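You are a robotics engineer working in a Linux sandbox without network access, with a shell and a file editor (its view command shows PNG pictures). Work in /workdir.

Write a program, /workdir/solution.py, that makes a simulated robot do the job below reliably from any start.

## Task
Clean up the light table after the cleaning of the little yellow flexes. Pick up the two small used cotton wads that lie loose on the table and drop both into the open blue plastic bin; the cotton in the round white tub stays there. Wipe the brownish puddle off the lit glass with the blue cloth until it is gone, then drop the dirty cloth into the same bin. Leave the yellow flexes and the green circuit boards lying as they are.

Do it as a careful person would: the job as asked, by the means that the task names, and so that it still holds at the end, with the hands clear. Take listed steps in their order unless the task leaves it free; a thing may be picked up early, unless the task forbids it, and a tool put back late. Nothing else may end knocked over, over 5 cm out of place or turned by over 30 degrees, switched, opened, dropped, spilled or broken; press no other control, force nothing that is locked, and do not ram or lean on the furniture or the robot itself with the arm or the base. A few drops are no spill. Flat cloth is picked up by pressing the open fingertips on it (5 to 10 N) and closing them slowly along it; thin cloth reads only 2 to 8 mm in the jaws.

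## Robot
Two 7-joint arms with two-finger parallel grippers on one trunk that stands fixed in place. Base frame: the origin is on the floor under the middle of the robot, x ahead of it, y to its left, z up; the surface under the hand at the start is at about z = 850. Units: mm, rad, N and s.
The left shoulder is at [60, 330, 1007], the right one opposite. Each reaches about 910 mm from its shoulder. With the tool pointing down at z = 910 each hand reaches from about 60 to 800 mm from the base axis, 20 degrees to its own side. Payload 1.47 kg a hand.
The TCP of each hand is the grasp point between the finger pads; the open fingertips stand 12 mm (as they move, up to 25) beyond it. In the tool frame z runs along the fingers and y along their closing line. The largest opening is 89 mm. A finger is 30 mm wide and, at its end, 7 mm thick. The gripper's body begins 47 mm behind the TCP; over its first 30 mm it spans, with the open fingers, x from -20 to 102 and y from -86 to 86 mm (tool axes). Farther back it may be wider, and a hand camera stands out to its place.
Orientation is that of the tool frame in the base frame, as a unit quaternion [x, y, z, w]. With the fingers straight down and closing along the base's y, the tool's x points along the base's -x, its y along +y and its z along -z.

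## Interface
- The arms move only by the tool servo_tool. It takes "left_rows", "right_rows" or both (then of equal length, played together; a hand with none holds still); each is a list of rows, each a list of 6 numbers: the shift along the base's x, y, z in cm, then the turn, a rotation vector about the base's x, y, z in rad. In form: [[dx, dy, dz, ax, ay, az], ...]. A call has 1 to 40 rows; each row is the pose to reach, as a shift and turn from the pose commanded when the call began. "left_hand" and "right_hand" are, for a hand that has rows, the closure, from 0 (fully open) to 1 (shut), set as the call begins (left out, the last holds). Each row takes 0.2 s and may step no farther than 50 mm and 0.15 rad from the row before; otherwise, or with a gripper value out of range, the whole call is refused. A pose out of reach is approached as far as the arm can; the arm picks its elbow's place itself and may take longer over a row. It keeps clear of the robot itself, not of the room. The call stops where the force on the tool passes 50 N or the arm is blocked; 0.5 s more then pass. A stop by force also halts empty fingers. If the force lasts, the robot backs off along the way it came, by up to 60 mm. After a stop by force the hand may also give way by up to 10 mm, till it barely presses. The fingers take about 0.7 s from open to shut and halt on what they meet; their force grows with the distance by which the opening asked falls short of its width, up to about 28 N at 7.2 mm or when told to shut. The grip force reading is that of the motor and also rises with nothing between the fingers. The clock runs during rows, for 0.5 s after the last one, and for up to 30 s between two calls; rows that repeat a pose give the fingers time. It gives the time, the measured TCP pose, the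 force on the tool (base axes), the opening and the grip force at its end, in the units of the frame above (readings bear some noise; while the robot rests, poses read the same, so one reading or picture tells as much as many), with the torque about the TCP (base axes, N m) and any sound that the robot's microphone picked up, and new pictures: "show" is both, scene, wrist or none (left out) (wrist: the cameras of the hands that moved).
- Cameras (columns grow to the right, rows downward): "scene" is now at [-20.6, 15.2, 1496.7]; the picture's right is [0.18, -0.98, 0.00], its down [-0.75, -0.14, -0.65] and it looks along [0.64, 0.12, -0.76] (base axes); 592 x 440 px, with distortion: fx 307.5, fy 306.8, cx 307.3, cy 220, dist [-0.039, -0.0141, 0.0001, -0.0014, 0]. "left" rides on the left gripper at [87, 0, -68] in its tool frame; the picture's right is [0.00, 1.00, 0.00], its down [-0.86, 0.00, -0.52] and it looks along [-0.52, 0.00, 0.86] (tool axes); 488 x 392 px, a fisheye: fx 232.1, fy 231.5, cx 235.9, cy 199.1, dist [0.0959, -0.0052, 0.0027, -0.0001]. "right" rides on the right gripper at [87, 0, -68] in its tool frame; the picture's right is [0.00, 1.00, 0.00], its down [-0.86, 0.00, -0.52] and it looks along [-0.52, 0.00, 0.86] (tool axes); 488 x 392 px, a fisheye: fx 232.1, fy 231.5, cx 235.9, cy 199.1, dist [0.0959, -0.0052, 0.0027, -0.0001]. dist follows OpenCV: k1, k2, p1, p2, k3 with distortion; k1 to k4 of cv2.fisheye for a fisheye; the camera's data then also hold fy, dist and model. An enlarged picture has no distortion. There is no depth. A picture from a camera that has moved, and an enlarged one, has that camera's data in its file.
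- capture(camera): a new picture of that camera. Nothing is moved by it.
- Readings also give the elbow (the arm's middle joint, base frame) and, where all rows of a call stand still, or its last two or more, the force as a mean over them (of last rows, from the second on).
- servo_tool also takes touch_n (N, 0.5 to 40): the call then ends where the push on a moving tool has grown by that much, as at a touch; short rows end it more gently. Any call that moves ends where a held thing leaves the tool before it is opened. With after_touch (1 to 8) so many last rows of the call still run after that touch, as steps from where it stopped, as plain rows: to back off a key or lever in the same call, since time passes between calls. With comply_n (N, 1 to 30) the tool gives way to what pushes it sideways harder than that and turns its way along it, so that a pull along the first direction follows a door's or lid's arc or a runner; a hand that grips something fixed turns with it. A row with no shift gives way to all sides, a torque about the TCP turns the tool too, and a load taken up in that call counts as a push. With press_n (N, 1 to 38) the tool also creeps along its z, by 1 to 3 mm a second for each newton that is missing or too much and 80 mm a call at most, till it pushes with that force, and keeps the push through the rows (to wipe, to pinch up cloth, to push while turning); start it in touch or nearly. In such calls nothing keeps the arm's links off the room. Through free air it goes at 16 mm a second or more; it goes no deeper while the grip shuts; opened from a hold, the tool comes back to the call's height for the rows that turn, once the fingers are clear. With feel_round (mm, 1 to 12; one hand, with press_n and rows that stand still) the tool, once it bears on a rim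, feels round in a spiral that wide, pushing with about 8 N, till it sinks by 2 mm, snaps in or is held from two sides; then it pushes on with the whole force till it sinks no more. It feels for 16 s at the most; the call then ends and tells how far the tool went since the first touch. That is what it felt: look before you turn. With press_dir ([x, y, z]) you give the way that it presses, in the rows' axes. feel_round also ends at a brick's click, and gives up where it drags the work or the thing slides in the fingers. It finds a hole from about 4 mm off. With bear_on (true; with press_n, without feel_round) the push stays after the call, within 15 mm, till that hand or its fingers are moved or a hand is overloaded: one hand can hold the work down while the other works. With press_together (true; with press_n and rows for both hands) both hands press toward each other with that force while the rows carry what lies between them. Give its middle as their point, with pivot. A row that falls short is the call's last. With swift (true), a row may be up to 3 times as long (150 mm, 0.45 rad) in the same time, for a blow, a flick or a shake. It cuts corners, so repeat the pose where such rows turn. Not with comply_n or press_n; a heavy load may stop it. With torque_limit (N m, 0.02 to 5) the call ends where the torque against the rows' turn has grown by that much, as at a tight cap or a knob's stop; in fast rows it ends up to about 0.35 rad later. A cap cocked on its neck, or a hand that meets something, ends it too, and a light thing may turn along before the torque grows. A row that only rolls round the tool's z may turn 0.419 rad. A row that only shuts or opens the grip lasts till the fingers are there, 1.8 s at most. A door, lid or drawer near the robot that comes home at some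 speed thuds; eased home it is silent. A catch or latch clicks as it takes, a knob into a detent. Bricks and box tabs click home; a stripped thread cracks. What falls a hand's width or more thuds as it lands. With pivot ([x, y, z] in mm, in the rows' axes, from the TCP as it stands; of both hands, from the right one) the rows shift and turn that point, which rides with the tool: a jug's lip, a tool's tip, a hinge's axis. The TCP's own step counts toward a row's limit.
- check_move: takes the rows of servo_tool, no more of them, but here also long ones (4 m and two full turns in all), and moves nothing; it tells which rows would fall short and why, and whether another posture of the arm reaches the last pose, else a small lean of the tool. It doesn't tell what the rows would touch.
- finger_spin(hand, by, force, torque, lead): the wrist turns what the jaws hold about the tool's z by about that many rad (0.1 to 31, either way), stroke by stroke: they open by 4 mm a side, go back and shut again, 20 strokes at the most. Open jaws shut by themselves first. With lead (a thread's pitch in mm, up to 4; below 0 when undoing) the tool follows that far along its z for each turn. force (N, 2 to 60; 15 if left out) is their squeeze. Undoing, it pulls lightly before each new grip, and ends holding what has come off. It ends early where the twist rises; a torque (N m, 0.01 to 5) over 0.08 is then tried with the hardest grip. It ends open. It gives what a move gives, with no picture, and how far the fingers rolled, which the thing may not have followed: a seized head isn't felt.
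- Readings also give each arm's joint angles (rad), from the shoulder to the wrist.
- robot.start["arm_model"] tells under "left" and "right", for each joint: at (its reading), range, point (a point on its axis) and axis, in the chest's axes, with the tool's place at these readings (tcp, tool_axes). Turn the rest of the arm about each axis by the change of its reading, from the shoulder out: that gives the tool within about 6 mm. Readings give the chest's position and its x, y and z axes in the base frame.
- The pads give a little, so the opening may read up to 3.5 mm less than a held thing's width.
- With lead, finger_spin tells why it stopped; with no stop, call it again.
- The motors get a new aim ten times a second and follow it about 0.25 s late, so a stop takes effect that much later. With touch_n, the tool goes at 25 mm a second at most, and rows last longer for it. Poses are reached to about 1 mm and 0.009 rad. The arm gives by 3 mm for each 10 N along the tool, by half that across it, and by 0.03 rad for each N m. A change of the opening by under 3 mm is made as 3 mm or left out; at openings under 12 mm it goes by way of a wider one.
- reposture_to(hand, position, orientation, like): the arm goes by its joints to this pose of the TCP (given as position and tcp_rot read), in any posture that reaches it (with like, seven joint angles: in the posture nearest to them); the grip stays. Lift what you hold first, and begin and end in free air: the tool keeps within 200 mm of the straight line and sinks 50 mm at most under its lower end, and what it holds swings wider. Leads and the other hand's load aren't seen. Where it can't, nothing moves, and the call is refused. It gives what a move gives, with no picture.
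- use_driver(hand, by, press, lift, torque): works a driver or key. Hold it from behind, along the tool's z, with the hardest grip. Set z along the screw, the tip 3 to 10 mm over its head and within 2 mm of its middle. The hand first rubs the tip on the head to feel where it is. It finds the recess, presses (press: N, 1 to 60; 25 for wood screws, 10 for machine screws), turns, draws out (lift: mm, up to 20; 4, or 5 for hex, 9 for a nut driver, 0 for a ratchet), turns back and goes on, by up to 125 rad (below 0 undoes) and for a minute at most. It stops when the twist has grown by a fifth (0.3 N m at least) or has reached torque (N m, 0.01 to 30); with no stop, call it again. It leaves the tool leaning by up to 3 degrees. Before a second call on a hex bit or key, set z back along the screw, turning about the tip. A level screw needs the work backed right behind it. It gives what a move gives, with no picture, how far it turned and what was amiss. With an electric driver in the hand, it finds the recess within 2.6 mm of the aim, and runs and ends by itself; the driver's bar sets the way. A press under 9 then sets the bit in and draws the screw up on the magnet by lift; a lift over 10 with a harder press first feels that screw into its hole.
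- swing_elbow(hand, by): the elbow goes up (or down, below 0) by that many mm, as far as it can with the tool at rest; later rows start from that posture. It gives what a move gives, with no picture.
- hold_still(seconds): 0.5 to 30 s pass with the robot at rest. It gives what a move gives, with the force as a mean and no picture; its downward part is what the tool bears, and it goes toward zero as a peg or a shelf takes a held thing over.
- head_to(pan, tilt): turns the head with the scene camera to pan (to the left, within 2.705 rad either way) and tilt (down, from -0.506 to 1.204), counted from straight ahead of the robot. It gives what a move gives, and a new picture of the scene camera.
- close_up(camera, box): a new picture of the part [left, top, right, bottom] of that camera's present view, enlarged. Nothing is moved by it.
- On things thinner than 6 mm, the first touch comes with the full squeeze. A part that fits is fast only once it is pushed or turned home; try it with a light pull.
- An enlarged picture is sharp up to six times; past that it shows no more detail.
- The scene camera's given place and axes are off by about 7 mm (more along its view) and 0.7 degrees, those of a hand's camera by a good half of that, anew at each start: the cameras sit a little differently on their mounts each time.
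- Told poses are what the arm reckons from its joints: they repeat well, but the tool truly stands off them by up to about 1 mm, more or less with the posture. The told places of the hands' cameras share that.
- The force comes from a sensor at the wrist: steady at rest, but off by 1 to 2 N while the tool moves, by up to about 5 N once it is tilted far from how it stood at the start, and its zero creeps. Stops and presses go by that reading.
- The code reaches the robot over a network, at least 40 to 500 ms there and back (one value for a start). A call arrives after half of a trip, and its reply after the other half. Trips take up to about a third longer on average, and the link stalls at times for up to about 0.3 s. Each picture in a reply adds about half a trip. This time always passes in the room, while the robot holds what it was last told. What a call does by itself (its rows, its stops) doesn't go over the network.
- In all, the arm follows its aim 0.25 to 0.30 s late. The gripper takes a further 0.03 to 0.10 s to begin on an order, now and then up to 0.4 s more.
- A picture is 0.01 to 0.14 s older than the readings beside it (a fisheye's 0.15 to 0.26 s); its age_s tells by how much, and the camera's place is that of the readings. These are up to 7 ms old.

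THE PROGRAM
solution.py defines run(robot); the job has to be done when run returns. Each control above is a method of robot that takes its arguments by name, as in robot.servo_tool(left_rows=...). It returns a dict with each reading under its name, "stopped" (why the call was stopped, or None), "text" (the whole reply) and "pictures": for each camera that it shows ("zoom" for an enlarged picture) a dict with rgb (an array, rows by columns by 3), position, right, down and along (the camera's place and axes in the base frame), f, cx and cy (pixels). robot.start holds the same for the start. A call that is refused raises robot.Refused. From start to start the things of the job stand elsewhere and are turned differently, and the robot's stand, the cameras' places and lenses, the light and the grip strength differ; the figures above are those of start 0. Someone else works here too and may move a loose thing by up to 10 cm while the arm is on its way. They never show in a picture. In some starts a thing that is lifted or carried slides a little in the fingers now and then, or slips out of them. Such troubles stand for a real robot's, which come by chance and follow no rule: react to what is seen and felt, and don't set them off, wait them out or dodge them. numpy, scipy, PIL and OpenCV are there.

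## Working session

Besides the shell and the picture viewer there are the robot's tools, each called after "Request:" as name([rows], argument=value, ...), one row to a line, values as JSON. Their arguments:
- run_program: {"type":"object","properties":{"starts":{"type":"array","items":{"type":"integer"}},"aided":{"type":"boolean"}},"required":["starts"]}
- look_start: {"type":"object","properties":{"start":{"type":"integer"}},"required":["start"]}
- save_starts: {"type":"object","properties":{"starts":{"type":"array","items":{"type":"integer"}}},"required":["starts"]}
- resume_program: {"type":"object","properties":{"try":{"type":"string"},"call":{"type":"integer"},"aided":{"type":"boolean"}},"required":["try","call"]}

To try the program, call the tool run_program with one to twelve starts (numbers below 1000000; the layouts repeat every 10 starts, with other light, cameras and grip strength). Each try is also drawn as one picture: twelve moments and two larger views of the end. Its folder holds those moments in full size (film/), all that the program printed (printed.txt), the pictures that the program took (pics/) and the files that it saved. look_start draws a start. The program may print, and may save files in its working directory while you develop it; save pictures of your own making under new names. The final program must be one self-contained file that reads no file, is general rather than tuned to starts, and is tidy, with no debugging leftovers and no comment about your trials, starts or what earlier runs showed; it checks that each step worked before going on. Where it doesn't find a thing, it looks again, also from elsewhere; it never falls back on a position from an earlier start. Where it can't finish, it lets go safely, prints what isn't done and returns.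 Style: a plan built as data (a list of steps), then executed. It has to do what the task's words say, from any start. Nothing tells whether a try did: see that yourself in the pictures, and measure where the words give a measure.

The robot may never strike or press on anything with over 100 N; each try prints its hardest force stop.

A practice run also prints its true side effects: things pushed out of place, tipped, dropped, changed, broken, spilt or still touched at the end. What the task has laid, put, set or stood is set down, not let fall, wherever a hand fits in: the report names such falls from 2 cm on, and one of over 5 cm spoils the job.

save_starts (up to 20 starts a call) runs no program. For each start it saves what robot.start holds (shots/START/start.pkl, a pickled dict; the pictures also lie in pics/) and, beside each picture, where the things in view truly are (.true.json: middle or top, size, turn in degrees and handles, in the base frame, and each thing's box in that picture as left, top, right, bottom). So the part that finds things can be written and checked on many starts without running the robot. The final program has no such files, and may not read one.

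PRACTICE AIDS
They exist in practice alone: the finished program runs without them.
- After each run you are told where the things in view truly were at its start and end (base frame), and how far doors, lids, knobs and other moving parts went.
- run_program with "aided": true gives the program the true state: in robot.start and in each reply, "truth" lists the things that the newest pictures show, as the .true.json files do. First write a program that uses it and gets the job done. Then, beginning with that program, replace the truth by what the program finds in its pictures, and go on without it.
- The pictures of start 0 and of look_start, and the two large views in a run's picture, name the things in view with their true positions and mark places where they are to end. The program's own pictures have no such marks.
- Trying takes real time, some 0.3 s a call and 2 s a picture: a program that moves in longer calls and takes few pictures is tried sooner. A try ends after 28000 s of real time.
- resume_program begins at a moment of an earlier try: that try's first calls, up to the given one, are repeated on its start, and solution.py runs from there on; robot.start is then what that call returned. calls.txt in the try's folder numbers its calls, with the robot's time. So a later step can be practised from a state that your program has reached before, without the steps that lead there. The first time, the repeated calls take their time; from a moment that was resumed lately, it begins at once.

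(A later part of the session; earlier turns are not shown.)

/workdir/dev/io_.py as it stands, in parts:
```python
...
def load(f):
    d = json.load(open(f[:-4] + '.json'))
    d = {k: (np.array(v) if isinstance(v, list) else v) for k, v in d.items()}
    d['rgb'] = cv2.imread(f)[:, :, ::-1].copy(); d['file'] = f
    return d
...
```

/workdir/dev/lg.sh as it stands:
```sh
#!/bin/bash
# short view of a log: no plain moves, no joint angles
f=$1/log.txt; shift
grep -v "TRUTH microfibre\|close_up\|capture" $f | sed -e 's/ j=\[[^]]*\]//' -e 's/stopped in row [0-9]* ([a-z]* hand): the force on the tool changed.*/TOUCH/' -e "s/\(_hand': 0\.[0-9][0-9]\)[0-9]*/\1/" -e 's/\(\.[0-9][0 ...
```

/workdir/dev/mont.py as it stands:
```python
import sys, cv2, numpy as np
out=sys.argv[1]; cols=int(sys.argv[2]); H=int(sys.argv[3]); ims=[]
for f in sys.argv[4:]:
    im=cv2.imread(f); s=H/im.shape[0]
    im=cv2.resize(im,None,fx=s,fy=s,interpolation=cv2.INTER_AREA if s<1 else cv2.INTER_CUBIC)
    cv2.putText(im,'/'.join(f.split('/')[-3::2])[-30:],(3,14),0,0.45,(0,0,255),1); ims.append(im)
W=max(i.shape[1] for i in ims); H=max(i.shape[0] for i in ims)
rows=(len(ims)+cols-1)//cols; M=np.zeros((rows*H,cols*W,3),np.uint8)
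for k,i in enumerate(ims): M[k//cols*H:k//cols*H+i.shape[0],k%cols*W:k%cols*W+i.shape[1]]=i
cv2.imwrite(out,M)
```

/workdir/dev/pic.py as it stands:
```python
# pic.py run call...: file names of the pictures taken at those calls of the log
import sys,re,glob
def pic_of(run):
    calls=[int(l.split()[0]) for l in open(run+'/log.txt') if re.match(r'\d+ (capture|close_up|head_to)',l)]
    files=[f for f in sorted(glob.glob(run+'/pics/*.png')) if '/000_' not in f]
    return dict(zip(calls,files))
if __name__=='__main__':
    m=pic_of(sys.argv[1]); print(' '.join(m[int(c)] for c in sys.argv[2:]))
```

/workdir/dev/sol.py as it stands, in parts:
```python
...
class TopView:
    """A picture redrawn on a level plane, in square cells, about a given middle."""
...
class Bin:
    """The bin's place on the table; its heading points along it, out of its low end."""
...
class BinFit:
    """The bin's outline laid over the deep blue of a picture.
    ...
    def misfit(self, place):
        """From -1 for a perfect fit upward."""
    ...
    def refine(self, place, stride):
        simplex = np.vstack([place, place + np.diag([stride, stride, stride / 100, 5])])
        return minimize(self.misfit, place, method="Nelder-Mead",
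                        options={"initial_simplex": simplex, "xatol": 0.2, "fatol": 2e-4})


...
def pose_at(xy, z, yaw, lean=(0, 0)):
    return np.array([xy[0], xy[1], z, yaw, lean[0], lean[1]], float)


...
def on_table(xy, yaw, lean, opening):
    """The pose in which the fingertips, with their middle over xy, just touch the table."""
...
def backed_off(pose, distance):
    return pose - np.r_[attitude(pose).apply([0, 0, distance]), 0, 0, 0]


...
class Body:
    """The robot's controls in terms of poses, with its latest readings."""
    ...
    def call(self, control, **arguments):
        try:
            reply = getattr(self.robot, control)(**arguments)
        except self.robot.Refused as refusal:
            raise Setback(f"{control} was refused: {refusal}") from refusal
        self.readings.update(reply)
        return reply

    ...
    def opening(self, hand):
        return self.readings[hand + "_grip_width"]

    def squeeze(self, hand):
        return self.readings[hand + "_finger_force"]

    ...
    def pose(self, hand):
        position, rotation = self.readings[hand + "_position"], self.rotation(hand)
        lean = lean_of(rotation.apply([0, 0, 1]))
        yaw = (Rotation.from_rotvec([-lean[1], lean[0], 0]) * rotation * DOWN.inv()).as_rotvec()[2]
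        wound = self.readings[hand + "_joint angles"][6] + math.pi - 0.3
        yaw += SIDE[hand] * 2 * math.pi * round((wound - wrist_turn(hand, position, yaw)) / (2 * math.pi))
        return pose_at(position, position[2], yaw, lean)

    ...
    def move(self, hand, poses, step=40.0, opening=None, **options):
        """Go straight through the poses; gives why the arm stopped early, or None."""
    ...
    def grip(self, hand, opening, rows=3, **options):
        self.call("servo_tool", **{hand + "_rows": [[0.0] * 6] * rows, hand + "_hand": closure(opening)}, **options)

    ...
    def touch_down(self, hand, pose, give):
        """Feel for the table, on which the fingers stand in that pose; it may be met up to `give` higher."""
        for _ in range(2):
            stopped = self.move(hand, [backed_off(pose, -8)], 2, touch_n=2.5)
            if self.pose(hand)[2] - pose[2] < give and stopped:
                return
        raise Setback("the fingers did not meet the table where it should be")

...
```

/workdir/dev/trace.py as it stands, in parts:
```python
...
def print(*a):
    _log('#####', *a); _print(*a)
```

```bash
cd /workdir && cat runs/019_start8/log.txt
```

```text
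== left 1.0 5.2 False [-0.4 -0.6 -0.1  1.9 -0.   1.8 -1.6]
0 t=12 r=546 b=-0.0 z=1100 wt=2.2 miss=2 el=1277 [-0.2, 0.3, 0.3, 1.3, -0.1, 1.5, -0.9] 
1 t=15 r=378 b=-0.9 z=1100 wt=2.7 miss=1 el=1290 [0.1, -0.4, 0.6, 2.0, 0.3, 1.5, -0.7] 
2 t=17 r=580 b=-1.2 z=1031 wt=3.7 miss=1 el=1247 [0.5, 0.5, 0.9, 1.4, -0.4, 1.4, 0.8] 
3 t=21 r=259 b=0.5 z=1190 wt=2.0 miss=1 el=1269 [0.0, -0.7, -0.3, 1.9, -0.2, 1.8, -0.9] 
4 t=26 r=400 b=0.3 z=1167 wt=4.8 miss=1 el=1304 [-0.5, -0.2, 0.2, 1.7, 0.0, 1.7, 1.6] 
5 t=33 r=293 b=-0.7 z=1100 wt=2.1 miss=1 el=1276 [0.5, -0.6, 0.1, 2.2, 0.1, 1.6, -1.1] 
6 t=40 r=302 b=0.2 z=1167 wt=4.7 miss=1 el=1283 [-0.6, -0.6, 0.3, 1.9, 0.1, 1.7, 1.4] 
7 t=47 r=259 b=0.5 z=1190 wt=1.1 miss=1 el=1259 [0.3, -0.7, -0.4, 1.9, -0.3, 1.9, -1.7] 
8 t=51 r=450 b=-0.9 z=1100 wt=4.4 miss=1 el=1301 [-0.1, -0.2, 0.9, 1.8, 0.1, 1.5, 1.1] 
9 t=54 r=575 b=-0.9 z=1031 wt=2.9 miss=1 el=1244 [0.2, 0.6, 1.1, 1.4, -0.5, 1.5, 0.0] 
10 t=57 r=587 b=-0.4 z=1031 wt=2.0 miss=1 el=1232 [-0.3, 0.6, 1.1, 1.3, -0.5, 1.5, -0.8] 
11 t=60 r=259 b=0.5 z=1190 wt=1.1 miss=1 el=1198 [-2.1, 1.0, 2.6, 1.9, -0.6, 2.1, -1.2] 
12 t=68 r=368 b=0.2 z=1167 wt=4.9 miss=1 el=1293 [-2.5, 0.4, 2.5, 1.8, -0.2, 1.7, 2.0] 
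13 t=71 r=597 b=-0.7 z=1100 wt=4.1 miss=1 el=1233 [-2.1, -0.6, 2.6, 1.0, 0.3, 1.7, 0.8] 
14 t=75 r=500 b=-0.2 z=1100 wt=1.9 miss=1 el=1294 [-2.2, -0.1, 2.4, 1.6, 0.1, 1.5, -1.3] 
15 t=79 r=259 b=0.5 z=1190 wt=3.7 miss=1 el=1244 [-2.6, 0.8, 2.7, 1.9, -0.4, 1.9, 1.1] 
16 t=82 r=263 b=-0.4 z=1100 wt=3.7 miss=1 el=1249 [-2.2, 0.8, 2.8, 2.3, -0.2, 1.6, 0.8] 
17 t=84 r=362 b=-0.1 z=1031 wt=2.6 miss=2 el=1262 [-2.0, 0.6, 2.3, 2.2, -0.5, 1.4, -0.1] 
18 t=86 r=624 b=-0.5 z=1031 wt=4.0 miss=1 el=1206 [-2.1, -0.7, 2.2, 1.1, 0.5, 1.6, 0.6] 
19 t=90 r=259 b=0.5 z=1190 wt=3.6 miss=1 el=1209 [-2.2, 1.0, 2.6, 1.9, -0.5, 2.1, 1.2] 
20 t=92 r=277 b=-0.3 z=1167 wt=4.6 miss=2 el=1266 [-2.2, 0.7, 2.8, 2.0, -0.2, 1.8, 1.7] 
21 t=94 r=417 b=-0.5 z=1100 wt=5.0 miss=2 el=1303 [-2.1, 0.2, 2.6, 1.9, -0.1, 1.5, 2.0] 
22 t=102 r=446 b=-0.7 z=1100 wt=1.0 miss=1 el=1302 [-1.5, 0.2, 2.3, 1.8, -0.1, 1.5, -2.0] 
23 t=108 r=259 b=0.5 z=1190 wt=2.8 miss=1 el=1240 [-2.5, 0.8, 2.6, 1.9, -0.4, 2.0, 0.2] 
24 t=110 r=477 b=0.2 z=1100 wt=2.4 miss=1 el=1300 [-1.9, -0.0, 1.7, 1.7, 0.0, 1.5, -0.8] 
25 t=113 r=395 b=-0.8 z=1100 wt=4.6 miss=1 el=1300 [-1.8, 0.3, 2.7, 1.9, -0.1, 1.5, 1.6] 
26 t=120 r=387 b=-0.6 z=1100 wt=1.4 miss=1 el=1263 [-1.2, 0.6, 2.2, 1.9, -0.5, 1.6, -1.2] 
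27 t=128 r=259 b=0.5 z=1190 wt=4.6 miss=2 el=1244 [-2.6, 0.8, 2.6, 1.9, -0.4, 2.0, 2.0] 
28 t=137 r=413 b=-0.7 z=1100 wt=1.2 miss=1 el=1200 [-0.7, 1.0, 2.1, 1.8, -0.8, 1.9, -1.2] 
29 t=143 r=480 b=-1.1 z=1100 wt=4.9 miss=1 el=1299 [-0.8, -0.0, 1.9, 1.6, 0.0, 1.5, 1.7] 
30 t=147 r=487 b=0.0 z=1031 wt=4.3 miss=1 el=1235 [-1.4, 0.7, 1.7, 1.8, -0.7, 1.5, 1.7] 
31 t=150 r=259 b=0.5 z=1190 wt=2.7 miss=1 el=1165 [-1.8, 1.2, 2.6, 1.8, -0.7, 2.3, 0.6] 
32 t=152 r=460 b=-0.1 z=1100 wt=3.1 miss=1 el=1215 [-1.1, 0.9, 2.0, 1.7, -0.8, 1.8, 0.6] 
33 t=156 r=505 b=-0.2 z=1100 wt=1.2 miss=1 el=1163 [-0.8, 1.1, 2.0, 1.4, -1.1, 2.0, -1.3] 
34 t=159 r=498 b=-1.0 z=1031 wt=1.9 miss=1 el=1181 [-0.2, 1.0, 1.8, 1.7, -0.9, 1.7, -0.6] 
35 t=163 r=259 b=0.5 z=1190 wt=1.2 miss=1 el=1119 [-1.4, 1.3, 2.7, 1.8, -0.8, 2.6, -0.5] 
== right 1.0 5.2 True [-0.4 -0.6 -0.1  1.9 -0.   1.8 -1.6]
0 t=171 r=546 b=-0.0 z=1100 wt=2.2 miss=1 el=1276 [-0.2, 0.3, 0.3, 1.3, -0.1, 1.6, -0.9] -> [-0.2, 0.3, 0.3, 1.3, -0.1, 1.6, -0.9] 1276
1 t=175 r=378 b=-0.9 z=1100 wt=2.7 miss=2 el=1291 [0.1, -0.4, 0.6, 2.0, 0.3, 1.5, -0.7] -> [0.3, -0.4, 0.5, 2.0, 0.2, 1.5, -0.6] 1295
2 t=178 r=580 b=-1.2 z=1031 wt=3.7 miss=2 el=1252 [0.6, 0.5, 0.8, 1.4, -0.3, 1.4, 0.8] -> [0.8, 0.4, 0.5, 1.4, -0.2, 1.4, 0.7] 1259
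3 t=184 r=259 b=0.5 z=1190 wt=2.0 miss=2 el=1253 [0.4, -0.8, -0.4, 1.9, -0.3, 1.9, -0.7] -> [0.1, -0.7, -0.3, 1.9, -0.2, 1.9, -0.9] 1268
4 t=189 r=400 b=0.3 z=1167 wt=4.8 miss=1 el=1304 [-0.4, -0.2, 0.1, 1.7, 0.0, 1.7, 1.6] -> [-0.4, -0.2, 0.1, 1.7, 0.0, 1.7, 1.6] 1304
5 t=198 r=293 b=-0.7 z=1100 wt=2.1 miss=2 el=1277 [0.6, -0.6, 0.1, 2.2, 0.0, 1.6, -1.1] -> [0.6, -0.6, 0.1, 2.2, 0.0, 1.6, -1.1] 1277
6 t=205 r=302 b=0.2 z=1167 wt=4.7 miss=1 el=1286 [-0.5, -0.5, 0.2, 1.9, 0.1, 1.7, 1.4] -> [-0.5, -0.5, 0.2, 1.9, 0.1, 1.7, 1.4] 1285
7 t=213 r=259 b=0.5 z=1190 wt=1.1 miss=1 el=1254 [0.4, -0.7, -0.4, 1.9, -0.3, 1.9, -1.6] -> [-0.0, -0.7, -0.2, 1.9, -0.2, 1.8, -1.8] 1270
8 t=219 r=450 b=-0.9 z=1100 wt=4.4 miss=1 el=1269 [-0.7, -0.5, 1.2, 1.7, 0.5, 1.6, 0.8] -> [0.6, -0.1, 0.3, 1.8, 0.0, 1.5, 1.2] 1303
9 t=224 r=575 b=-0.9 z=1031 wt=2.9 miss=1 el=1265 [0.7, 0.4, 0.3, 1.4, -0.1, 1.4, -0.2] -> [0.7, 0.4, 0.3, 1.4, -0.1, 1.4, -0.2] 1265
10 t=227 r=587 b=-0.4 z=1031 wt=2.0 miss=1 el=1257 [0.3, 0.4, 0.2, 1.3, -0.1, 1.4, -1.1] -> [0.3, 0.4, 0.2, 1.3, -0.1, 1.4, -1.1] 1257
11 t=232 r=259 b=0.5 z=1190 wt=1.1 miss=1 el=1269 [0.0, -0.7, -0.3, 1.9, -0.2, 1.8, -1.8] -> [-0.3, -0.6, -0.1, 1.9, -0.1, 1.8, -2.0] 1274
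12 t=240 r=368 b=0.2 z=1167 wt=4.9 miss=1 el=1291 [-1.1, -0.4, 0.7, 1.8, 0.3, 1.7, 1.5] -> [-1.0, -0.4, 0.5, 1.8, 0.2, 1.7, 1.6] 1296
13 t=245 r=597 b=-0.7 z=1100 wt=4.1 miss=1 el=1219 [0.2, 0.7, 1.0, 1.0, -0.6, 1.8, 1.2] -> [0.4, 0.6, 0.6, 1.0, -0.3, 1.7, 1.1] 1234
14 t=249 r=500 b=-0.2 z=1100 wt=1.9 miss=1 el=1294 [-0.3, 0.1, 0.6, 1.6, -0.1, 1.5, -1.2] -> [-0.3, 0.1, 0.6, 1.6, -0.1, 1.5, -1.2] 1294
15 t=255 r=259 b=0.5 z=1190 wt=3.7 miss=2 el=1271 [-0.9, -0.7, 0.2, 1.9, 0.1, 1.8, 0.3] -> [-0.5, -0.6, 0.0, 1.9, 0.0, 1.8, 0.5] 1276
16 t=258 r=263 b=-0.4 z=1100 wt=3.7 miss=1 el=1251 [-0.2, -0.8, 0.3, 2.3, 0.2, 1.6, 0.2] -> [0.1, -0.7, 0.2, 2.3, 0.1, 1.6, 0.4] 1258
17 t=261 r=362 b=-0.1 z=1031 wt=2.6 miss=2 el=1298 [0.1, -0.4, -0.1, 2.2, -0.0, 1.3, -0.5] -> [0.1, -0.4, -0.1, 2.2, -0.0, 1.3, -0.5] 1297
18 t=265 r=624 b=-0.5 z=1031 wt=4.0 miss=2 el=1226 [0.4, 0.6, 0.2, 1.1, -0.1, 1.5, 0.9] -> [0.4, 0.6, 0.2, 1.1, -0.1, 1.5, 0.9] 1226
19 t=270 r=259 b=0.5 z=1190 wt=3.6 miss=2 el=1269 [0.0, -0.7, -0.3, 1.9, -0.2, 1.8, 0.7] -> [-0.2, -0.6, -0.1, 1.9, -0.1, 1.8, 0.5] 1274
20 t=273 r=277 b=-0.3 z=1167 wt=4.6 miss=1 el=1270 [-0.2, -0.7, 0.3, 2.0, 0.2, 1.8, 1.2] -> [-0.1, -0.6, 0.2, 2.0, 0.1, 1.8, 1.3] 1275
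21 t=275 r=417 b=-0.5 z=1100 wt=5.0 miss=1 el=1303 [-0.1, -0.2, 0.5, 1.9, 0.1, 1.5, 1.8] -> [-0.1, -0.2, 0.5, 1.9, 0.1, 1.5, 1.8] 1303
22 t=284 r=446 b=-0.7 z=1100 wt=1.0 miss=1 el=1304 [0.4, -0.1, 0.3, 1.8, 0.0, 1.5, -2.2] -> [0.4, -0.1, 0.3, 1.8, 0.0, 1.5, -2.2] 1304
23 t=292 r=259 b=0.5 z=1190 wt=2.8 miss=1 el=1276 [-0.5, -0.6, -0.0, 1.9, 0.0, 1.8, -0.4] -> [-0.5, -0.6, -0.0, 1.9, 0.0, 1.8, -0.4] 1276
24 t=295 r=477 b=0.2 z=1100 wt=2.4 miss=1 el=1300 [-0.3, 0.0, 0.1, 1.7, -0.0, 1.5, -0.8] -> [-0.3, 0.0, 0.1, 1.7, -0.0, 1.5, -0.8] 1300
25 t=300 r=395 b=-0.8 z=1100 wt=4.6 miss=1 el=1288 [-0.2, -0.4, 0.8, 1.9, 0.3, 1.5, 1.2] -> [0.8, -0.3, 0.0, 2.0, 0.0, 1.5, 1.4] 1303
26 t=307 r=387 b=-0.6 z=1100 wt=1.4 miss=1 el=1299 [1.1, -0.3, -0.4, 2.0, -0.1, 1.5, -1.6] -> [1.1, -0.3, -0.4, 2.0, -0.1, 1.5, -1.6] 1299
27 t=316 r=259 b=0.5 z=1190 wt=4.6 miss=1 el=1273 [-0.2, -0.6, -0.2, 1.9, -0.1, 1.8, 1.6] -> [-0.2, -0.6, -0.2, 1.9, -0.1, 1.8, 1.6] 1273
28 t=326 r=413 b=-0.7 z=1100 wt=1.2 miss=2 el=1303 [1.1, -0.2, -0.4, 1.9, -0.1, 1.5, -1.8] -> [1.1, -0.2, -0.4, 1.9, -0.1, 1.5, -1.8] 1303
29 t=333 r=480 b=-1.1 z=1100 wt=4.9 miss=1 el=1299 [1.1, 0.0, 0.1, 1.6, -0.0, 1.5, 1.8] -> [1.1, 0.0, 0.1, 1.6, -0.0, 1.5, 1.8] 1299
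30 t=338 r=487 b=0.0 z=1031 wt=4.3 miss=1 el=1298 [0.6, 0.0, -0.7, 1.8, 0.0, 1.3, 1.2] -> [0.6, 0.0, -0.7, 1.8, 0.0, 1.3, 1.2] 1298
31 t=342 r=259 b=0.5 z=1190 wt=2.7 miss=1 el=1233 [0.7, -0.9, -0.5, 1.9, -0.4, 2.0, 0.2] -> [0.0, -0.7, -0.3, 1.9, -0.2, 1.8, -0.2] 1269
32 t=345 r=460 b=-0.1 z=1100 wt=3.1 miss=1 el=1303 [0.2, -0.1, -0.0, 1.7, -0.0, 1.5, -0.0] -> [0.2, -0.1, -0.0, 1.7, -0.0, 1.5, -0.0] 1303
33 t=350 r=505 b=-0.2 z=1100 wt=1.2 miss=1 el=1293 [0.2, 0.1, 0.0, 1.5, 0.0, 1.5, -2.0] -> [0.2, 0.1, 0.0, 1.5, 0.0, 1.5, -2.0] 1293
34 t=354 r=498 b=-1.0 z=1031 wt=1.9 miss=1 el=1296 [0.6, 0.1, 0.4, 1.8, -0.0, 1.3, -1.3] -> [0.6, 0.1, 0.4, 1.8, -0.0, 1.3, -1.3] 1296
35 t=359 r=259 b=0.5 z=1190 wt=1.2 miss=1 el=1262 [0.2, -0.7, -0.4, 1.9, -0.2, 1.9, -1.6] -> [-0.0, -0.7, -0.3, 1.9, -0.2, 1.8, -1.7] 1270
```

```bash
cd /workdir && for s in 21 23 25; do echo == $s; grep -B3 "wads_on_floor" runs/018_start$s/log.txt | grep -v " t=\|capture" | cut -c1-120; done; echo == 27; grep -B6 "bin has moved" runs/018_start27/log.txt | cut -c1-150; echo == 23; grep -B8 -m1 "glass is hidden" runs/018_start23/log.txt | cut -c1-150
```

```text
== 21
   > find_bin Bin([361.7 248.4], 381) (0.2s)
33 close_up {'camera': 'right', 'box': [147, 60, 278, 216]}
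   > wads_on_floor 0 (0.0s)
--
   > find_bin Bin([359.5 243.6], 381) (0.3s)
57 close_up {'camera': 'left', 'box': [157, 55, 308, 159]}
   > wads_on_floor 1 (0.0s)
--
   > find_bin Bin([361.  247.4], 381) (0.2s)
120 close_up {'camera': 'right', 'box': [153, 60, 260, 206]}
   > wads_on_floor 1 (0.0s)
--
   > find_bin Bin([359.8 241.4], 381) (0.3s)
172 close_up {'camera': 'left', 'box': [161, 52, 314, 160]}
   > wads_on_floor 1 (0.0s)
== 23
   > find_bin Bin([377.8  57.9], 371) (0.2s)
33 close_up {'camera': 'right', 'box': [163, 59, 313, 157]}
   > wads_on_floor 1 (0.0s)
--
   > find_bin Bin([378.2  58.3], 371) (0.2s)
55 close_up {'camera': 'left', 'box': [164, 60, 314, 158]}
   > wads_on_floor 1 (0.0s)
--
   > find_bin Bin([379.   56.8], 371) (0.3s)
109 close_up {'camera': 'left', 'box': [155, 42, 317, 170]}
   > wads_on_floor 1 (0.0s)
== 25
   > find_bin Bin([571.9 355.3], 219) (0.2s)
31 close_up {'camera': 'left', 'box': [165, 57, 315, 160]}
   > wads_on_floor 1 (0.0s)
--
   > find_bin Bin([569.9 356.1], 219) (0.5s)
63 close_up {'camera': 'left', 'box': [164, 56, 314, 160]}
   > wads_on_floor 1 (0.0s)
--
   > find_bin Bin([572.3 353.3], 219) (0.2s)
112 close_up {'camera': 'left', 'box': [154, 54, 308, 163]}
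   > wads_on_floor 1 (0.0s)
== 27
      TRUTH used cotton wad [528.0, -159.0, 1007.0] 
   > plan_drop [[302.48, 223.59, 1031.0, 0.39, 0.0, 0.0], [302.48, 223.59, 935.0, 0.39, 0.0, 0.0]] (0.0s)
24 t=66.3 servo right n=19 {} p=[ 302.  224. 1030.] [ 0.39  0.   -0.01] F=[-0.1, 0.2, 0.2] w=0.7 gf=28.1 el=1243 j=[1.3, 0.5, -0.2, 1.2, 0.1, 1.5, -2.
      TRUTH used cotton wad [299.0, 223.0, 1008.0] 
25 capture {'camera': 'right'}
   > bin_is_at False (0.1s)
##### Setback: the bin has moved.
== 23
153 t=308.7 servo left n=4 {'press_n': 6} p=[550.  57. 878.] [ 3.15 -0.11  0.01] F=[-0.1, 1.9, 6.1] w=3.6 gf=10.8 el=1233 j=[1.0, 0.6, -0.7, 1.6, 0.4,
      TRUTH microfibre cloth [546.0, 62.0, 860.0] 
154 t=311.9 servo left n=13 {} p=[ 550.   56. 1096.] [ 3.14 -0.12  0.01] F=[-0.5, 0.5, -0.2] w=3.6 gf=10.7 el=1239 j=[0.9, 0.5, -0.6, 1.0, 0.3, 1.8, 0
      TRUTH microfibre cloth [545.0, 55.0, 1066.0] 
155 t=315.3 servo left n=14 {} p=[ 330.  259. 1100.] [3.14 0.   0.  ] F=[-0.4, 0.4, -0.3] w=3.6 gf=10.3 el=1245 j=[1.0, -0.8, -0.5, 2.2, -0.3, 1.7, 0.
      TRUTH microfibre cloth [328.0, 258.0, 1069.0] 
156 t=318.7 servo right n=13 {} p=[ 337.   -6. 1129.] [-1.05  0.57  0.26] F=[-0.8, -0.2, -0.1] w=44.8 gf=0.0 el=1281 j=[0.8, -0.6, 0.1, 2.3, -0.3, 0.9
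157 close_up {'camera': 'right', 'box': [179, 43, 314, 215]}
   > inspect_glass SETBACK the glass is hidden there
```

```bash
cd /workdir && python3 dev/mont.py view/a.png 4 330 $(python3 dev/pic.py runs/018_start21 33 57 172) $(python3 dev/pic.py runs/018_start23 55 109) $(python3 dev/pic.py runs/018_start25 63) $(python3 dev/pic.py runs/018_start27 25) $(python3 dev/pic.py runs/018_start23 157); grep -n "inspect_glass" -B3 runs/018_start23/log.txt | head -8 | cut -c1-150; grep "TRUTH.*wad" runs/018_start23/log.txt | tail -4;  grep "TRUTH.*wad" runs/018_start25/log.txt | tail -4
```

```text
189-114 t=214.6 servo left n=15 {} p=[ 356.  338. 1144.] [ 3.67  0.29 -0.34] F=[-1.0, 0.5, -0.5] w=45.2 gf=0.2 el=1239 j=[0.2, -0.8, -0.3, 2.3, 0.1, 1
190-115 t=218.2 servo left n=15 {} p=[ 389.  282. 1122.] [ 5.24  0.45 -0.52] F=[-1.3, 0.8, -0.1] w=45.2 gf=0.1 el=1242 j=[-0.2, -0.8, -0.0, 2.5, 0.6, 
191-116 close_up {'camera': 'left', 'box': [178, 79, 338, 182]}
192:   > inspect_glass None (0.1s)
--
259-      TRUTH microfibre cloth [328.0, 258.0, 1069.0] 
260-156 t=318.7 servo right n=13 {} p=[ 337.   -6. 1129.] [-1.05  0.57  0.26] F=[-0.8, -0.2, -0.1] w=44.8 gf=0.0 el=1281 j=[0.8, -0.6, 0.1, 2.3, -0.3,
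261-157 close_up {'camera': 'right', 'box': [179, 43, 314, 215]}
      TRUTH cotton wad [382.0, 74.0, 914.0] 
      TRUTH cotton wad [378.0, 69.0, 916.0] 
      TRUTH used cotton wad [380.0, 72.0, 857.0] 
      TRUTH cotton wad [384.0, 64.0, 863.0] 
      TRUTH cotton wad [580.0, 344.0, 1006.0] 
      TRUTH cotton wad [580.0, 343.0, 911.0] 
      TRUTH cotton wad [580.0, 345.0, 907.0] 
      TRUTH cotton wad [583.0, 356.0, 862.0] 
```

View /workdir/view/a.png

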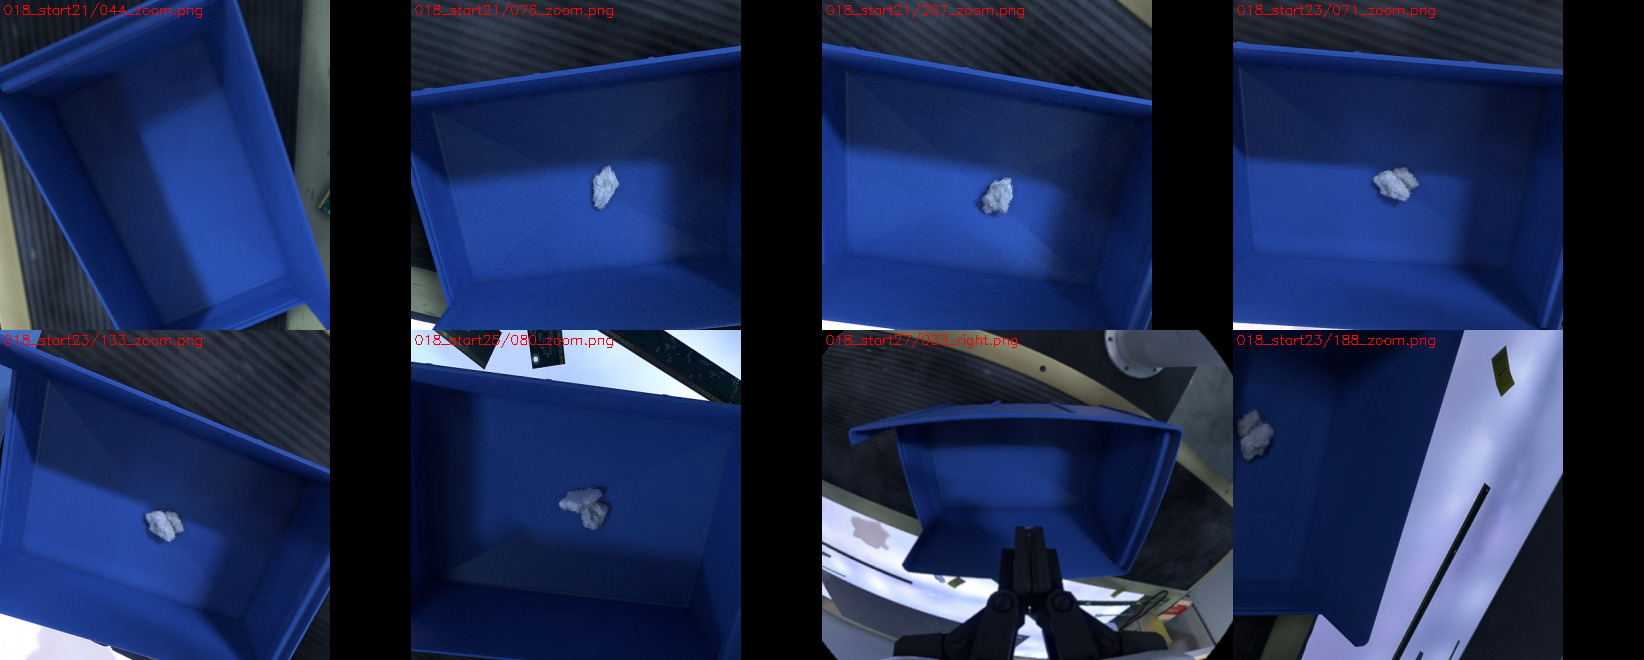

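```bash
cd /workdir && W=210 dev/lg.sh runs/018_start21 | sed -n '22,46p'; cat > dev/t10.py <<'E'
import sys,glob,re; sys.path.insert(0,'dev'); from sol import *; from io_ import *; from pic import pic_of
# the band's edge on the glass against the slant of the view
rows=[]
for run in ['runs/016_start0','runs/018_start30','runs/018_start27','runs/018_start22','runs/018_start26']:
    for f in sorted(glob.glob(run+'/pics/*.png')):
        if 'zoom' in f: continue
        p=load(f)
        for y in (-90,):
            y=y+(50 if run[-1] in '26' else 0)
            v=TopView(p,(560,y),(120,6),1.0)
            if not v.seen.all(): continue
            lit=v.lit().mean(axis=1)>0.5
            if lit.sum()<20 or lit[0]: continue
            x=v.xy[np.argmax(lit),0,0]; e=p['position']
            rows.append(((x-e[0])/(e[2]-850),x))
R=np.array(sorted(rows)); print(R[::max(1,len(R)//25)].round(2).tolist())
p=load(pic_of('runs/018_start27')[25]); b=Bin(310,216,math.radians(23-90))
fit=BinFit(p); pl=np.r_[b.middle,b.heading,0]; r=fit.refine(pl,8); print(fit.misfit(pl),r.fun,r.x)
cv2.imwrite('view/a.png',np.hstack([p['rgb'][:,:,::-1],np.dstack([((fit.worth+1)*127).astype(np.uint8)]*3)]))
E
python3 dev/t10.py; grep find_bin runs/018_start27/log.txt | head -3
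```

```text
   > plan_wad_grasp [[529.83, -108.56, 1028.8, 0.11, 0.0, 0.0], [529.83, -108.56, 898.39, 0.11, 0.0, 0.0], [529.83, -108.56, 874.39, 0.11, 0.0, 0.0], 37.44] (0.0s)
15 t=29.3 servo right n=18 {'right_hand': 0.57} p=[ 530. -108. 1028.] [ 0.11  0.   -0.  ] F=[0.1, 0.0, 0.1] w=36.9 gf=0.1 el=1279  
16 t=35.4 servo right n=15 {'touch_n': 7} p=[ 530. -109.  898.] [ 0.11  0.   -0.  ] F=[0.4, 0.0, -0.1] w=36.9 gf=0.1 el=1259  
   > find_wads [Wad([ 525. -111.] c=1.6 20x22)] (0.1s)
18 t=39.5 servo right n=17 {'touch_n': 2.5} p=[ 530. -108.  874.] [ 0.11  0.   -0.  ] F=[0.2, -0.1, 0.4] w=36.9 gf=0.1 el=1253 TOUCH
19 t=41.6 servo right n=5 {'right_hand': 1.0, 'press_n': 2} p=[ 530. -109.  875.] [ 0.11  0.   -0.  ] F=[0.3, 0.5, 1.5] w=1.2 gf=22.1 el=1253  
20 t=43.2 servo right n=4 {} p=[ 530. -108.  898.] [ 0.12  0.   -0.  ] F=[0.2, 0.3, -0.1] w=1.2 gf=21.9 el=1258  
      TRUTH used cotton wad [528.0, -108.0, 876.0] 
21 t=46.0 servo right n=10 {} p=[ 529. -109. 1028.] [ 0.11  0.   -0.  ] F=[0.0, 0.3, -0.3] w=1.2 gf=22.1 el=1279  
      TRUTH used cotton wad [528.0, -109.0, 1007.0] 
   > plan_drop [[356.85, 259.99, 1031.0, 0.37, 0.02, 0.03], [356.85, 259.99, 935.0, 0.37, 0.0, 0.0]] (0.0s)
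22 t=49.0 servo right n=18 {} p=[ 431.  102. 1030.] [0.26 0.01 0.02] F=[0.0, -0.3, -0.1] w=1.2 gf=21.6 el=1197  
      TRUTH used cotton wad [429.0, 103.0, 1008.0] 
23 t=53.0 servo right n=16 {} p=[ 290. -451. 1190.] [-0.55 -0.    0.  ] F=[0.1, 0.1, 0.0] w=1.2 gf=21.4 el=1145  
      TRUTH used cotton wad [288.0, -450.0, 1168.0] 
   REFUSED reposture_to was refused: it found no way there; nothing moved
##### Setback: reposture_to was refused: it found no way there; nothing moved.
   > plan_drop [[356.85, 259.99, 1031.0, 0.37, 0.02, 0.03], [356.85, 259.99, 935.0, 0.37, 0.0, 0.0]] (0.0s)
24 t=61.0 servo right n=31 {} p=[ 358.  260. 1030.] [0.37 0.01 0.03] F=[0.0, 0.3, 0.0] w=1.2 gf=21.8 el=1186  
      TRUTH used cotton wad [356.0, 260.0, 1009.0] 
   > bin_is_at True (0.1s)
26 t=66.2 servo right n=11 {'touch_n': 7} p=[357. 260. 936.] [0.37 0.   0.01] F=[0.3, -0.1, -0.1] w=1.2 gf=21.7 el=1194  
      TRUTH used cotton wad [355.0, 260.0, 914.0] 
27 t=67.5 servo right n=2 {'right_hand': 0.84} p=[357. 260. 936.] [0.37 0.   0.  ] F=[0.3, 0.4, 0.2] w=14.1 gf=0.2 el=1192  
28 t=68.9 servo right n=2 {'right_hand': 0.68} p=[357. 260. 936.] [0.37 0.   0.  ] F=[0.4, 0.1, 0.1] w=27.9 gf=0.1 el=1192  
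[[0.43, 531.0], [0.47, 530.0], [0.53, 523.0], [0.61, 525.0], [0.62, 524.0], [0.67, 517.0], [0.68, 517.0], [0.74, 515.0], [0.81, 506.0], [0.81, 506.0], [0.81, 508.0], [0.81, 508.0], [0.81, 508.0], [0.81, 508.0], [0.82, 513.0], [0.82, 511.0], [0.82, 514.0], [0.82, 514.0], [0.82, 514.0], [0.82, 514.0], [0.82, 515.0], [0.83, 505.0], [0.83, 519.0], [0.83, 519.0], [0.83, 520.0], [0.83, 520.0], [0.85, 516.0], [0.86, 516.0], [0.88, 517.0]]
-0.9005717243488695 -0.9557041360609085 [319.60650299 220.62569183  -1.17699035 -13.88156521]
   > find_bin Bin([309.8 224.4], 380) (0.3s)
   > find_bin Bin([308.2 209.7], 382) (0.2s)
   > find_bin Bin([310.4 224.2], 379) (0.3s)
```

View /workdir/view/a.png

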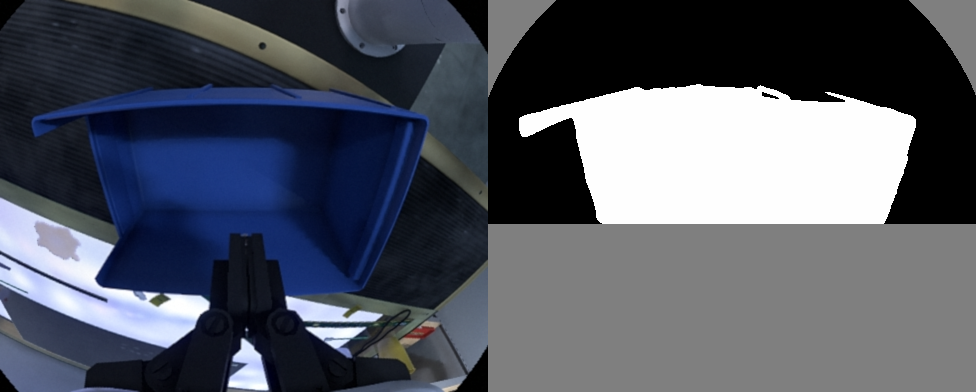

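```bash
cd /workdir && W=210 dev/lg.sh runs/018_start21 | sed -n '47,64p'; grep -n "TRUTH used" runs/018_start21/log.txt | tail -8; python3 dev/mont.py view/a.png 3 392 $(python3 dev/pic.py runs/018_start21 25 32 )
```

```text
      TRUTH used cotton wad [358.0, 267.0, 916.0] 
29 t=70.2 servo right n=2 {'right_hand': 0.49} p=[357. 260. 936.] [0.37 0.   0.  ] F=[0.5, 0.1, 0.0] w=45.3 gf=0.0 el=1192  
      TRUTH used cotton wad [355.0, 275.0, 917.0] 
30 t=72.2 servo right n=6 {} p=[ 356.  260. 1031.] [0.37 0.01 0.03] F=[0.2, -0.3, 0.3] w=45.3 gf=0.1 el=1190  
      TRUTH used cotton wad [355.0, 276.0, 1013.0] 
31 t=76.7 servo right n=18 {} p=[ 362.  222. 1167.] [-1.58  0.11  0.18] F=[0.0, 0.3, 0.1] w=45.3 gf=0.2 el=1235  
      TRUTH used cotton wad [378.0, 221.0, 1149.0] 
   > find_bin Bin([361.7 248.4], 381) (0.2s)
   > wads_on_floor 0 (0.0s)
##### Setback: the wad is not to be seen in the bin.
34 t=81.9 servo right n=17 {} p=[ 290. -451. 1190.] [-0.55 -0.    0.  ] F=[0.0, 0.2, 0.1] w=45.3 gf=0.1 el=1165  
      TRUTH used cotton wad [301.0, -441.0, 1172.0] 
35 t=85.4 servo left n=13 {} p=[ 691.  254. 1032.] [ 0.52 -0.01 -0.  ] F=[0.1, 0.8, -0.2] w=0.0 gf=18.2 el=1204  
   > find_wads [Wad([609.6 213.2] c=5.5 20x28)] (0.2s)
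37 t=89.5 servo left n=14 {} p=[ 566.  290. 1031.] [ 2.09 -0.    0.  ] F=[0.1, 0.6, -0.5] w=0.0 gf=18.3 el=1289  
   > find_wads [Wad([603.7 212.5] c=5.7 20x28)] (0.1s)
   > measure_wad [Wad([607.  209.9] c=5.7 20x28), 813 pts at [606. 248.]] (0.3s)
39 t=92.8 servo left n=10 {} p=[ 349.  270. 1167.] [ 2.09 -0.    0.  ] F=[0.5, 0.5, -0.7] w=0.0 gf=18.1 el=1265  
60:      TRUTH used cotton wad [378.0, 221.0, 1149.0] 
67:      TRUTH used cotton wad [301.0, -441.0, 1172.0] 
163:      TRUTH used cotton wad [477.0, -157.0, 853.0] 
188:      TRUTH used cotton wad [476.0, -157.0, 876.0] 
190:      TRUTH used cotton wad [475.0, -157.0, 1007.0] 
193:      TRUTH used cotton wad [354.0, 258.0, 1009.0] 
197:      TRUTH used cotton wad [353.0, 257.0, 914.0] 
200:      TRUTH used cotton wad [358.0, 258.0, 866.0] 
```

View /workdir/view/a.png

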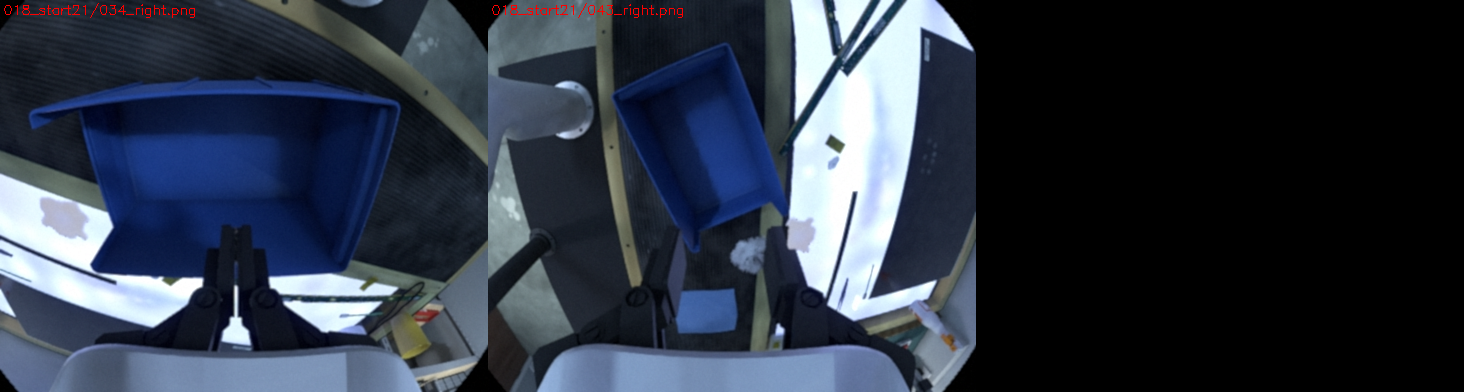

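```bash
cd /workdir && sed -n '16,33p' runs/018_start21/calls.txt; cat > dev/exp_stuck.py <<'E'

def run(robot):
    body = Body(robot); h = 'right'
    f = open('log.txt', 'w')
    def tell(what):
        r = body.call('capture', camera=h)
        print(what, body.opening(h), body.squeeze(h), body.pose(h)[:3].round(), [t['centre'] for t in r.get('truth', []) if 'used' in t['name']], file=f)
    tell('start')
    body.call('hold_still', seconds=5); tell('waited')
    body.grip(h, 60); tell('open 60')
    body.grip(h, 45); tell('open 45')
    body.call('servo_tool', right_rows=[[0, 0, 4, 0, 0, 0], [0, 0, 0, 0, 0, 0]] * 3 + [[0] * 6]); tell('shaken')
    body.call('servo_tool', right_rows=[[0, 0, 10, 0, 0, 0], [0, 0, 10, 0, 0, 0], [0, 0, 1, 0, 0, 0], [0, 0, 1, 0, 0, 0]] * 2 + [[0] * 6], swift=True); tell('swift')
    body.grip(h, 12); body.grip(h, 45); tell('reclosed 12')
    body.grip(h, 0); body.grip(h, 45); tell('reclosed 0')
E
(cat dev/sol.py; cat dev/exp_stuck.py) > solution.py
```

```text
16 35.4 s servo_tool
17 35.6 s close_up
18 39.5 s servo_tool
19 41.6 s servo_tool
20 43.2 s servo_tool
21 46.0 s servo_tool
22 49.0 s servo_tool
23 53.0 s servo_tool
24 61.0 s servo_tool
25 61.2 s capture
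26 66.2 s servo_tool
27 67.5 s servo_tool
28 68.9 s servo_tool
29 70.2 s servo_tool
30 72.2 s servo_tool
31 76.7 s servo_tool
32 76.9 s capture
33 77.4 s close_up
```

Request:
resume_program(try="018_start21", call=29, aided=true)

```text
start 21: the program ran to its end; ended at 94 s after 17 calls; force stops 0; side effects: none; picture: runs/020_start21/film.png
truly, at the start (base frame, mm): used cotton wad middle [530.0, -111.0, 853.0]; parts bin middle [361.0, 245.0, 912.0], turned 22.0 degrees; cotton wad middle [608.0, 210.0, 854.0]; microfibre cloth middle [343.0, -152.0, 851.0], its own corners [[266.0, -78.0, 851.0], [270.0, -225.0, 851.0], [417.0, -225.0, 851.0], [413.0, -78.0, 851.0]], 100% lying open; curled end of the flex middle [539.0, -325.0, 856.0], turned to 1.3 degrees (shut 0.0, open 80.0); clear flex box middle [555.0, -310.0, 864.0], turned -90.0 degrees; curled end of the flex middle [573.0, -323.0, 856.0], turned to 1.3 degrees (shut 0.0, open 80.0); middle of the flex middle [572.0, -310.0, 854.0], turned to 0.0 degrees (shut 0.0, open 80.0); driver flex middle [571.0, -297.0, 854.0], turned -87.0 degrees
truly, at the end (base frame, mm): used cotton wad middle [355.0, 258.0, 857.0]; parts bin middle [361.0, 245.0, 912.0], turned 22.0 degrees; cotton wad middle [608.0, 210.0, 854.0]; microfibre cloth middle [343.0, -152.0, 851.0], its own corners [[266.0, -78.0, 851.0], [270.0, -225.0, 851.0], [417.0, -225.0, 851.0], [413.0, -78.0, 851.0]], 100% lying open; narrow circuit board middle [601.0, 394.0, 852.0], turned -121.0 degrees; driver flex middle [499.0, 614.0, 850.0], turned -18.0 degrees; curled end of the flex middle [524.0, 606.0, 852.0], turned to 1.3 degrees (shut 0.0, open 80.0); notched circuit board middle [564.0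, 622.0, 851.0], turned -79.0 degrees
truly, parts that move: curled end of the flex turns from 0 (shut) to 80 (open) degrees: 1.3 at the start, 1.3 to 1.3 on the way, 1.3 at the end; curled end of the flex turns from 0 (shut) to 80 (open) degrees: 1.3 at the start, 1.3 to 1.3 on the way, 1.3 at the end; middle of the flex turns from 0 (shut) to 80 (open) degrees: 0 at the start, 0 to 0 on the way, 0 at the end; middle of the flex turns from 0 (shut) to 80 (open) degrees: 0 at the start, 0 to 0 on the way, 0 at the end; curled end of the flex turns from 0 (shut) to 80 (open) degrees: 1.3 at the start, 1.3 to 1.3 on the way, 1.3 at the end; middle of the flex turns from 0 (shut) to 80 (open) degrees: 0 at the start, 0 to 0 on the way, 0 at the end; curled end of the flex turns from 0 (shut) to 80 (open) degrees: 1.3 at the start, 1.3 to 1.3 on the way, 1.3 at the end; tweezer leg turns from 0 (shut) to 4 (open) degrees: -0 at the start, -0 to -0 on the way, -0 at the end
```

```bash
cd /workdir && d=$(ls -d runs/* | tail -1); echo $d; cat $d/log.txt; python3 dev/mont.py view/a.png 4 300 $(ls $d/pics/*right.png)
```

```text
runs/020_start21
start 45.3 0.1 [356. 260. 936.] [[355.0, 258.0, 857.0]]
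waited 45.3 0.0 [356. 260. 936.] [[355.0, 258.0, 857.0]]
open 60 60.3 0.1 [356. 260. 936.] [[355.0, 258.0, 857.0]]
open 45 45.3 0.0 [356. 260. 936.] [[355.0, 258.0, 857.0]]
shaken 45.3 0.1 [356. 260. 935.] [[355.0, 258.0, 857.0]]
swift 45.3 0.0 [356. 260. 936.] [[355.0, 258.0, 857.0]]
reclosed 12 45.3 0.1 [356. 260. 936.] [[355.0, 258.0, 857.0]]
reclosed 0 45.3 0.1 [356. 260. 936.] [[355.0, 258.0, 857.0]]
```

View /workdir/view/a.png

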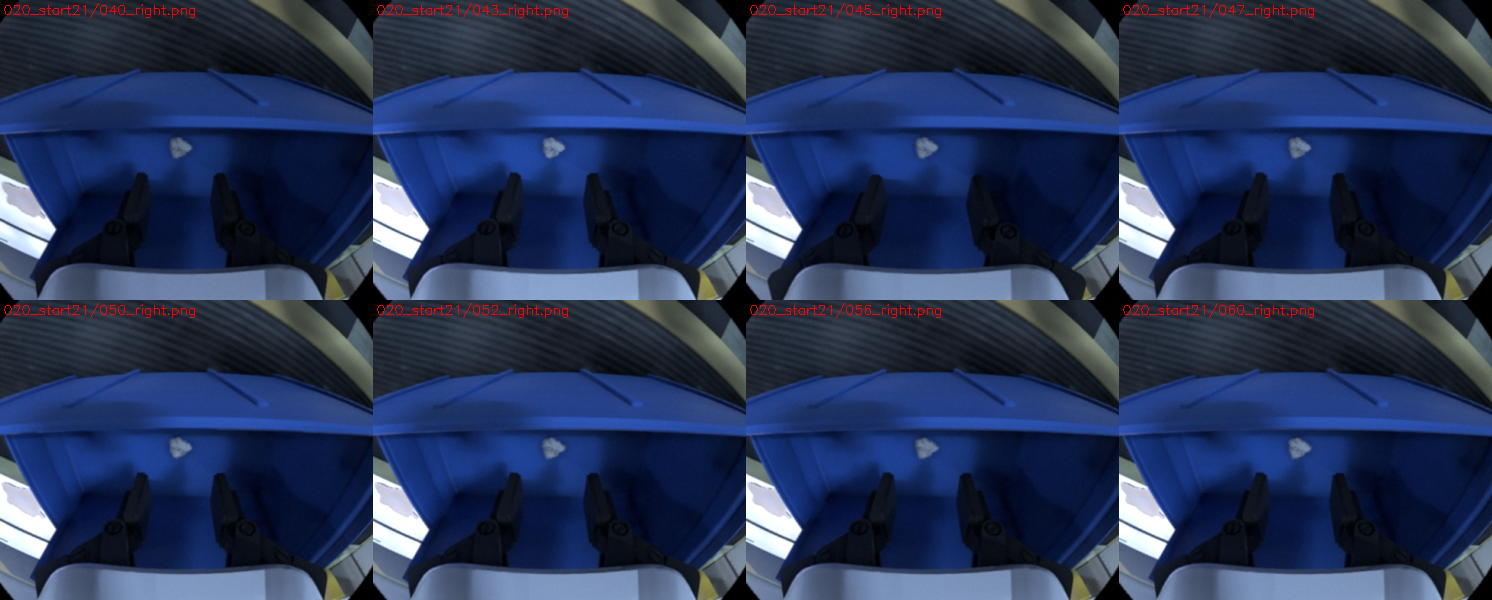

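```bash
cd /workdir && cat > dev/exp_stuck2.py <<'E'

def run(robot):
    body = Body(robot); h = 'right'
    f = open('log.txt', 'w', buffering=1)
    rng = np.random.default_rng(1)
    def wad():
        return np.array([t['centre'] for t in body.readings['truth'] if 'used' in t['name']][0])
    body.move(h, [pose_at([530, -160], 1031, -1.0)], opening=40)
    body.call('capture', camera=h)
    for k, squeeze in enumerate(SQ):
        yaw = -rng.uniform(0.5, 2.5)
        touch = on_table(wad()[:2] + rng.uniform(-2, 2, 2), yaw, (0, 0), 40)
        body.move(h, [backed_off(touch, 24)], opening=40)
        body.touch_down(h, touch, 4)
        body.grip(h, squeeze, rows=5, press_n=2)
        g0 = body.opening(h), body.squeeze(h)
        up = pose_at([530, -160], 1000, -1.5)
        body.move(h, [backed_off(touch, 24), up], 15)
        body.move(h, [up + [-60, 60, 20, 1, 0, 0], up], 15)
        g1 = body.opening(h), body.squeeze(h); rel = (wad() - body.pose(h)[:3]).round()
        if k < PICS: body.call('close_up', camera=h, box=[186, 190, 286, 290])
        body.move(h, [pose_at([530, -160], 890, -1.5)], 15)
        zs = []
        for o in (14, 28, 45):
            body.grip(h, o, rows=2); zs.append(wad()[2])
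        print(k, squeeze, g0, g1, rel, zs, file=f)
        if wad()[2] > 862:
            body.call('close_up', camera=h, box=[166, 170, 306, 310])
            body.move(h, [pose_at([530, -160], 910, -1.5)], 15)
            R = [('wait', lambda: body.call('hold_still', seconds=3)),
                 ('shake', lambda: body.call('servo_tool', right_rows=[[0, 0, 4, 0, 0, 0], [0, 0, 0, 0, 0, 0]] * 3 + [[0] * 6])),
                 ('open', lambda: (body.grip(h, 89), body.grip(h, 45))),
                 ('swift', lambda: body.call('servo_tool', right_rows=[[0, 0, 10, 0, 0, 0], [0, 0, 10, 0, 0, 0], [0, 0, 1, 0, 0, 0], [0, 0, 1, 0, 0, 0]] * 2 + [[0] * 6], swift=True)),
                 ('re8', lambda: (body.grip(h, 8), body.grip(h, 45))), ('re0', lambda: (body.grip(h, 0), body.grip(h, 45)))] * 2
            for name, act in R:
                act(); print('     ', name, wad(), body.pose(h)[:3].round(), file=f)
                if wad()[2] < 862: break
        body.move(h, [pose_at([530, -160], 920, -1.5)], 15)
E
(cat dev/sol.py; echo "SQ=[0,4,7,10,13]+[0]*20+[7]*20; PICS=5"; cat dev/exp_stuck2.py) > solution.py
```

```text
(no output)
```

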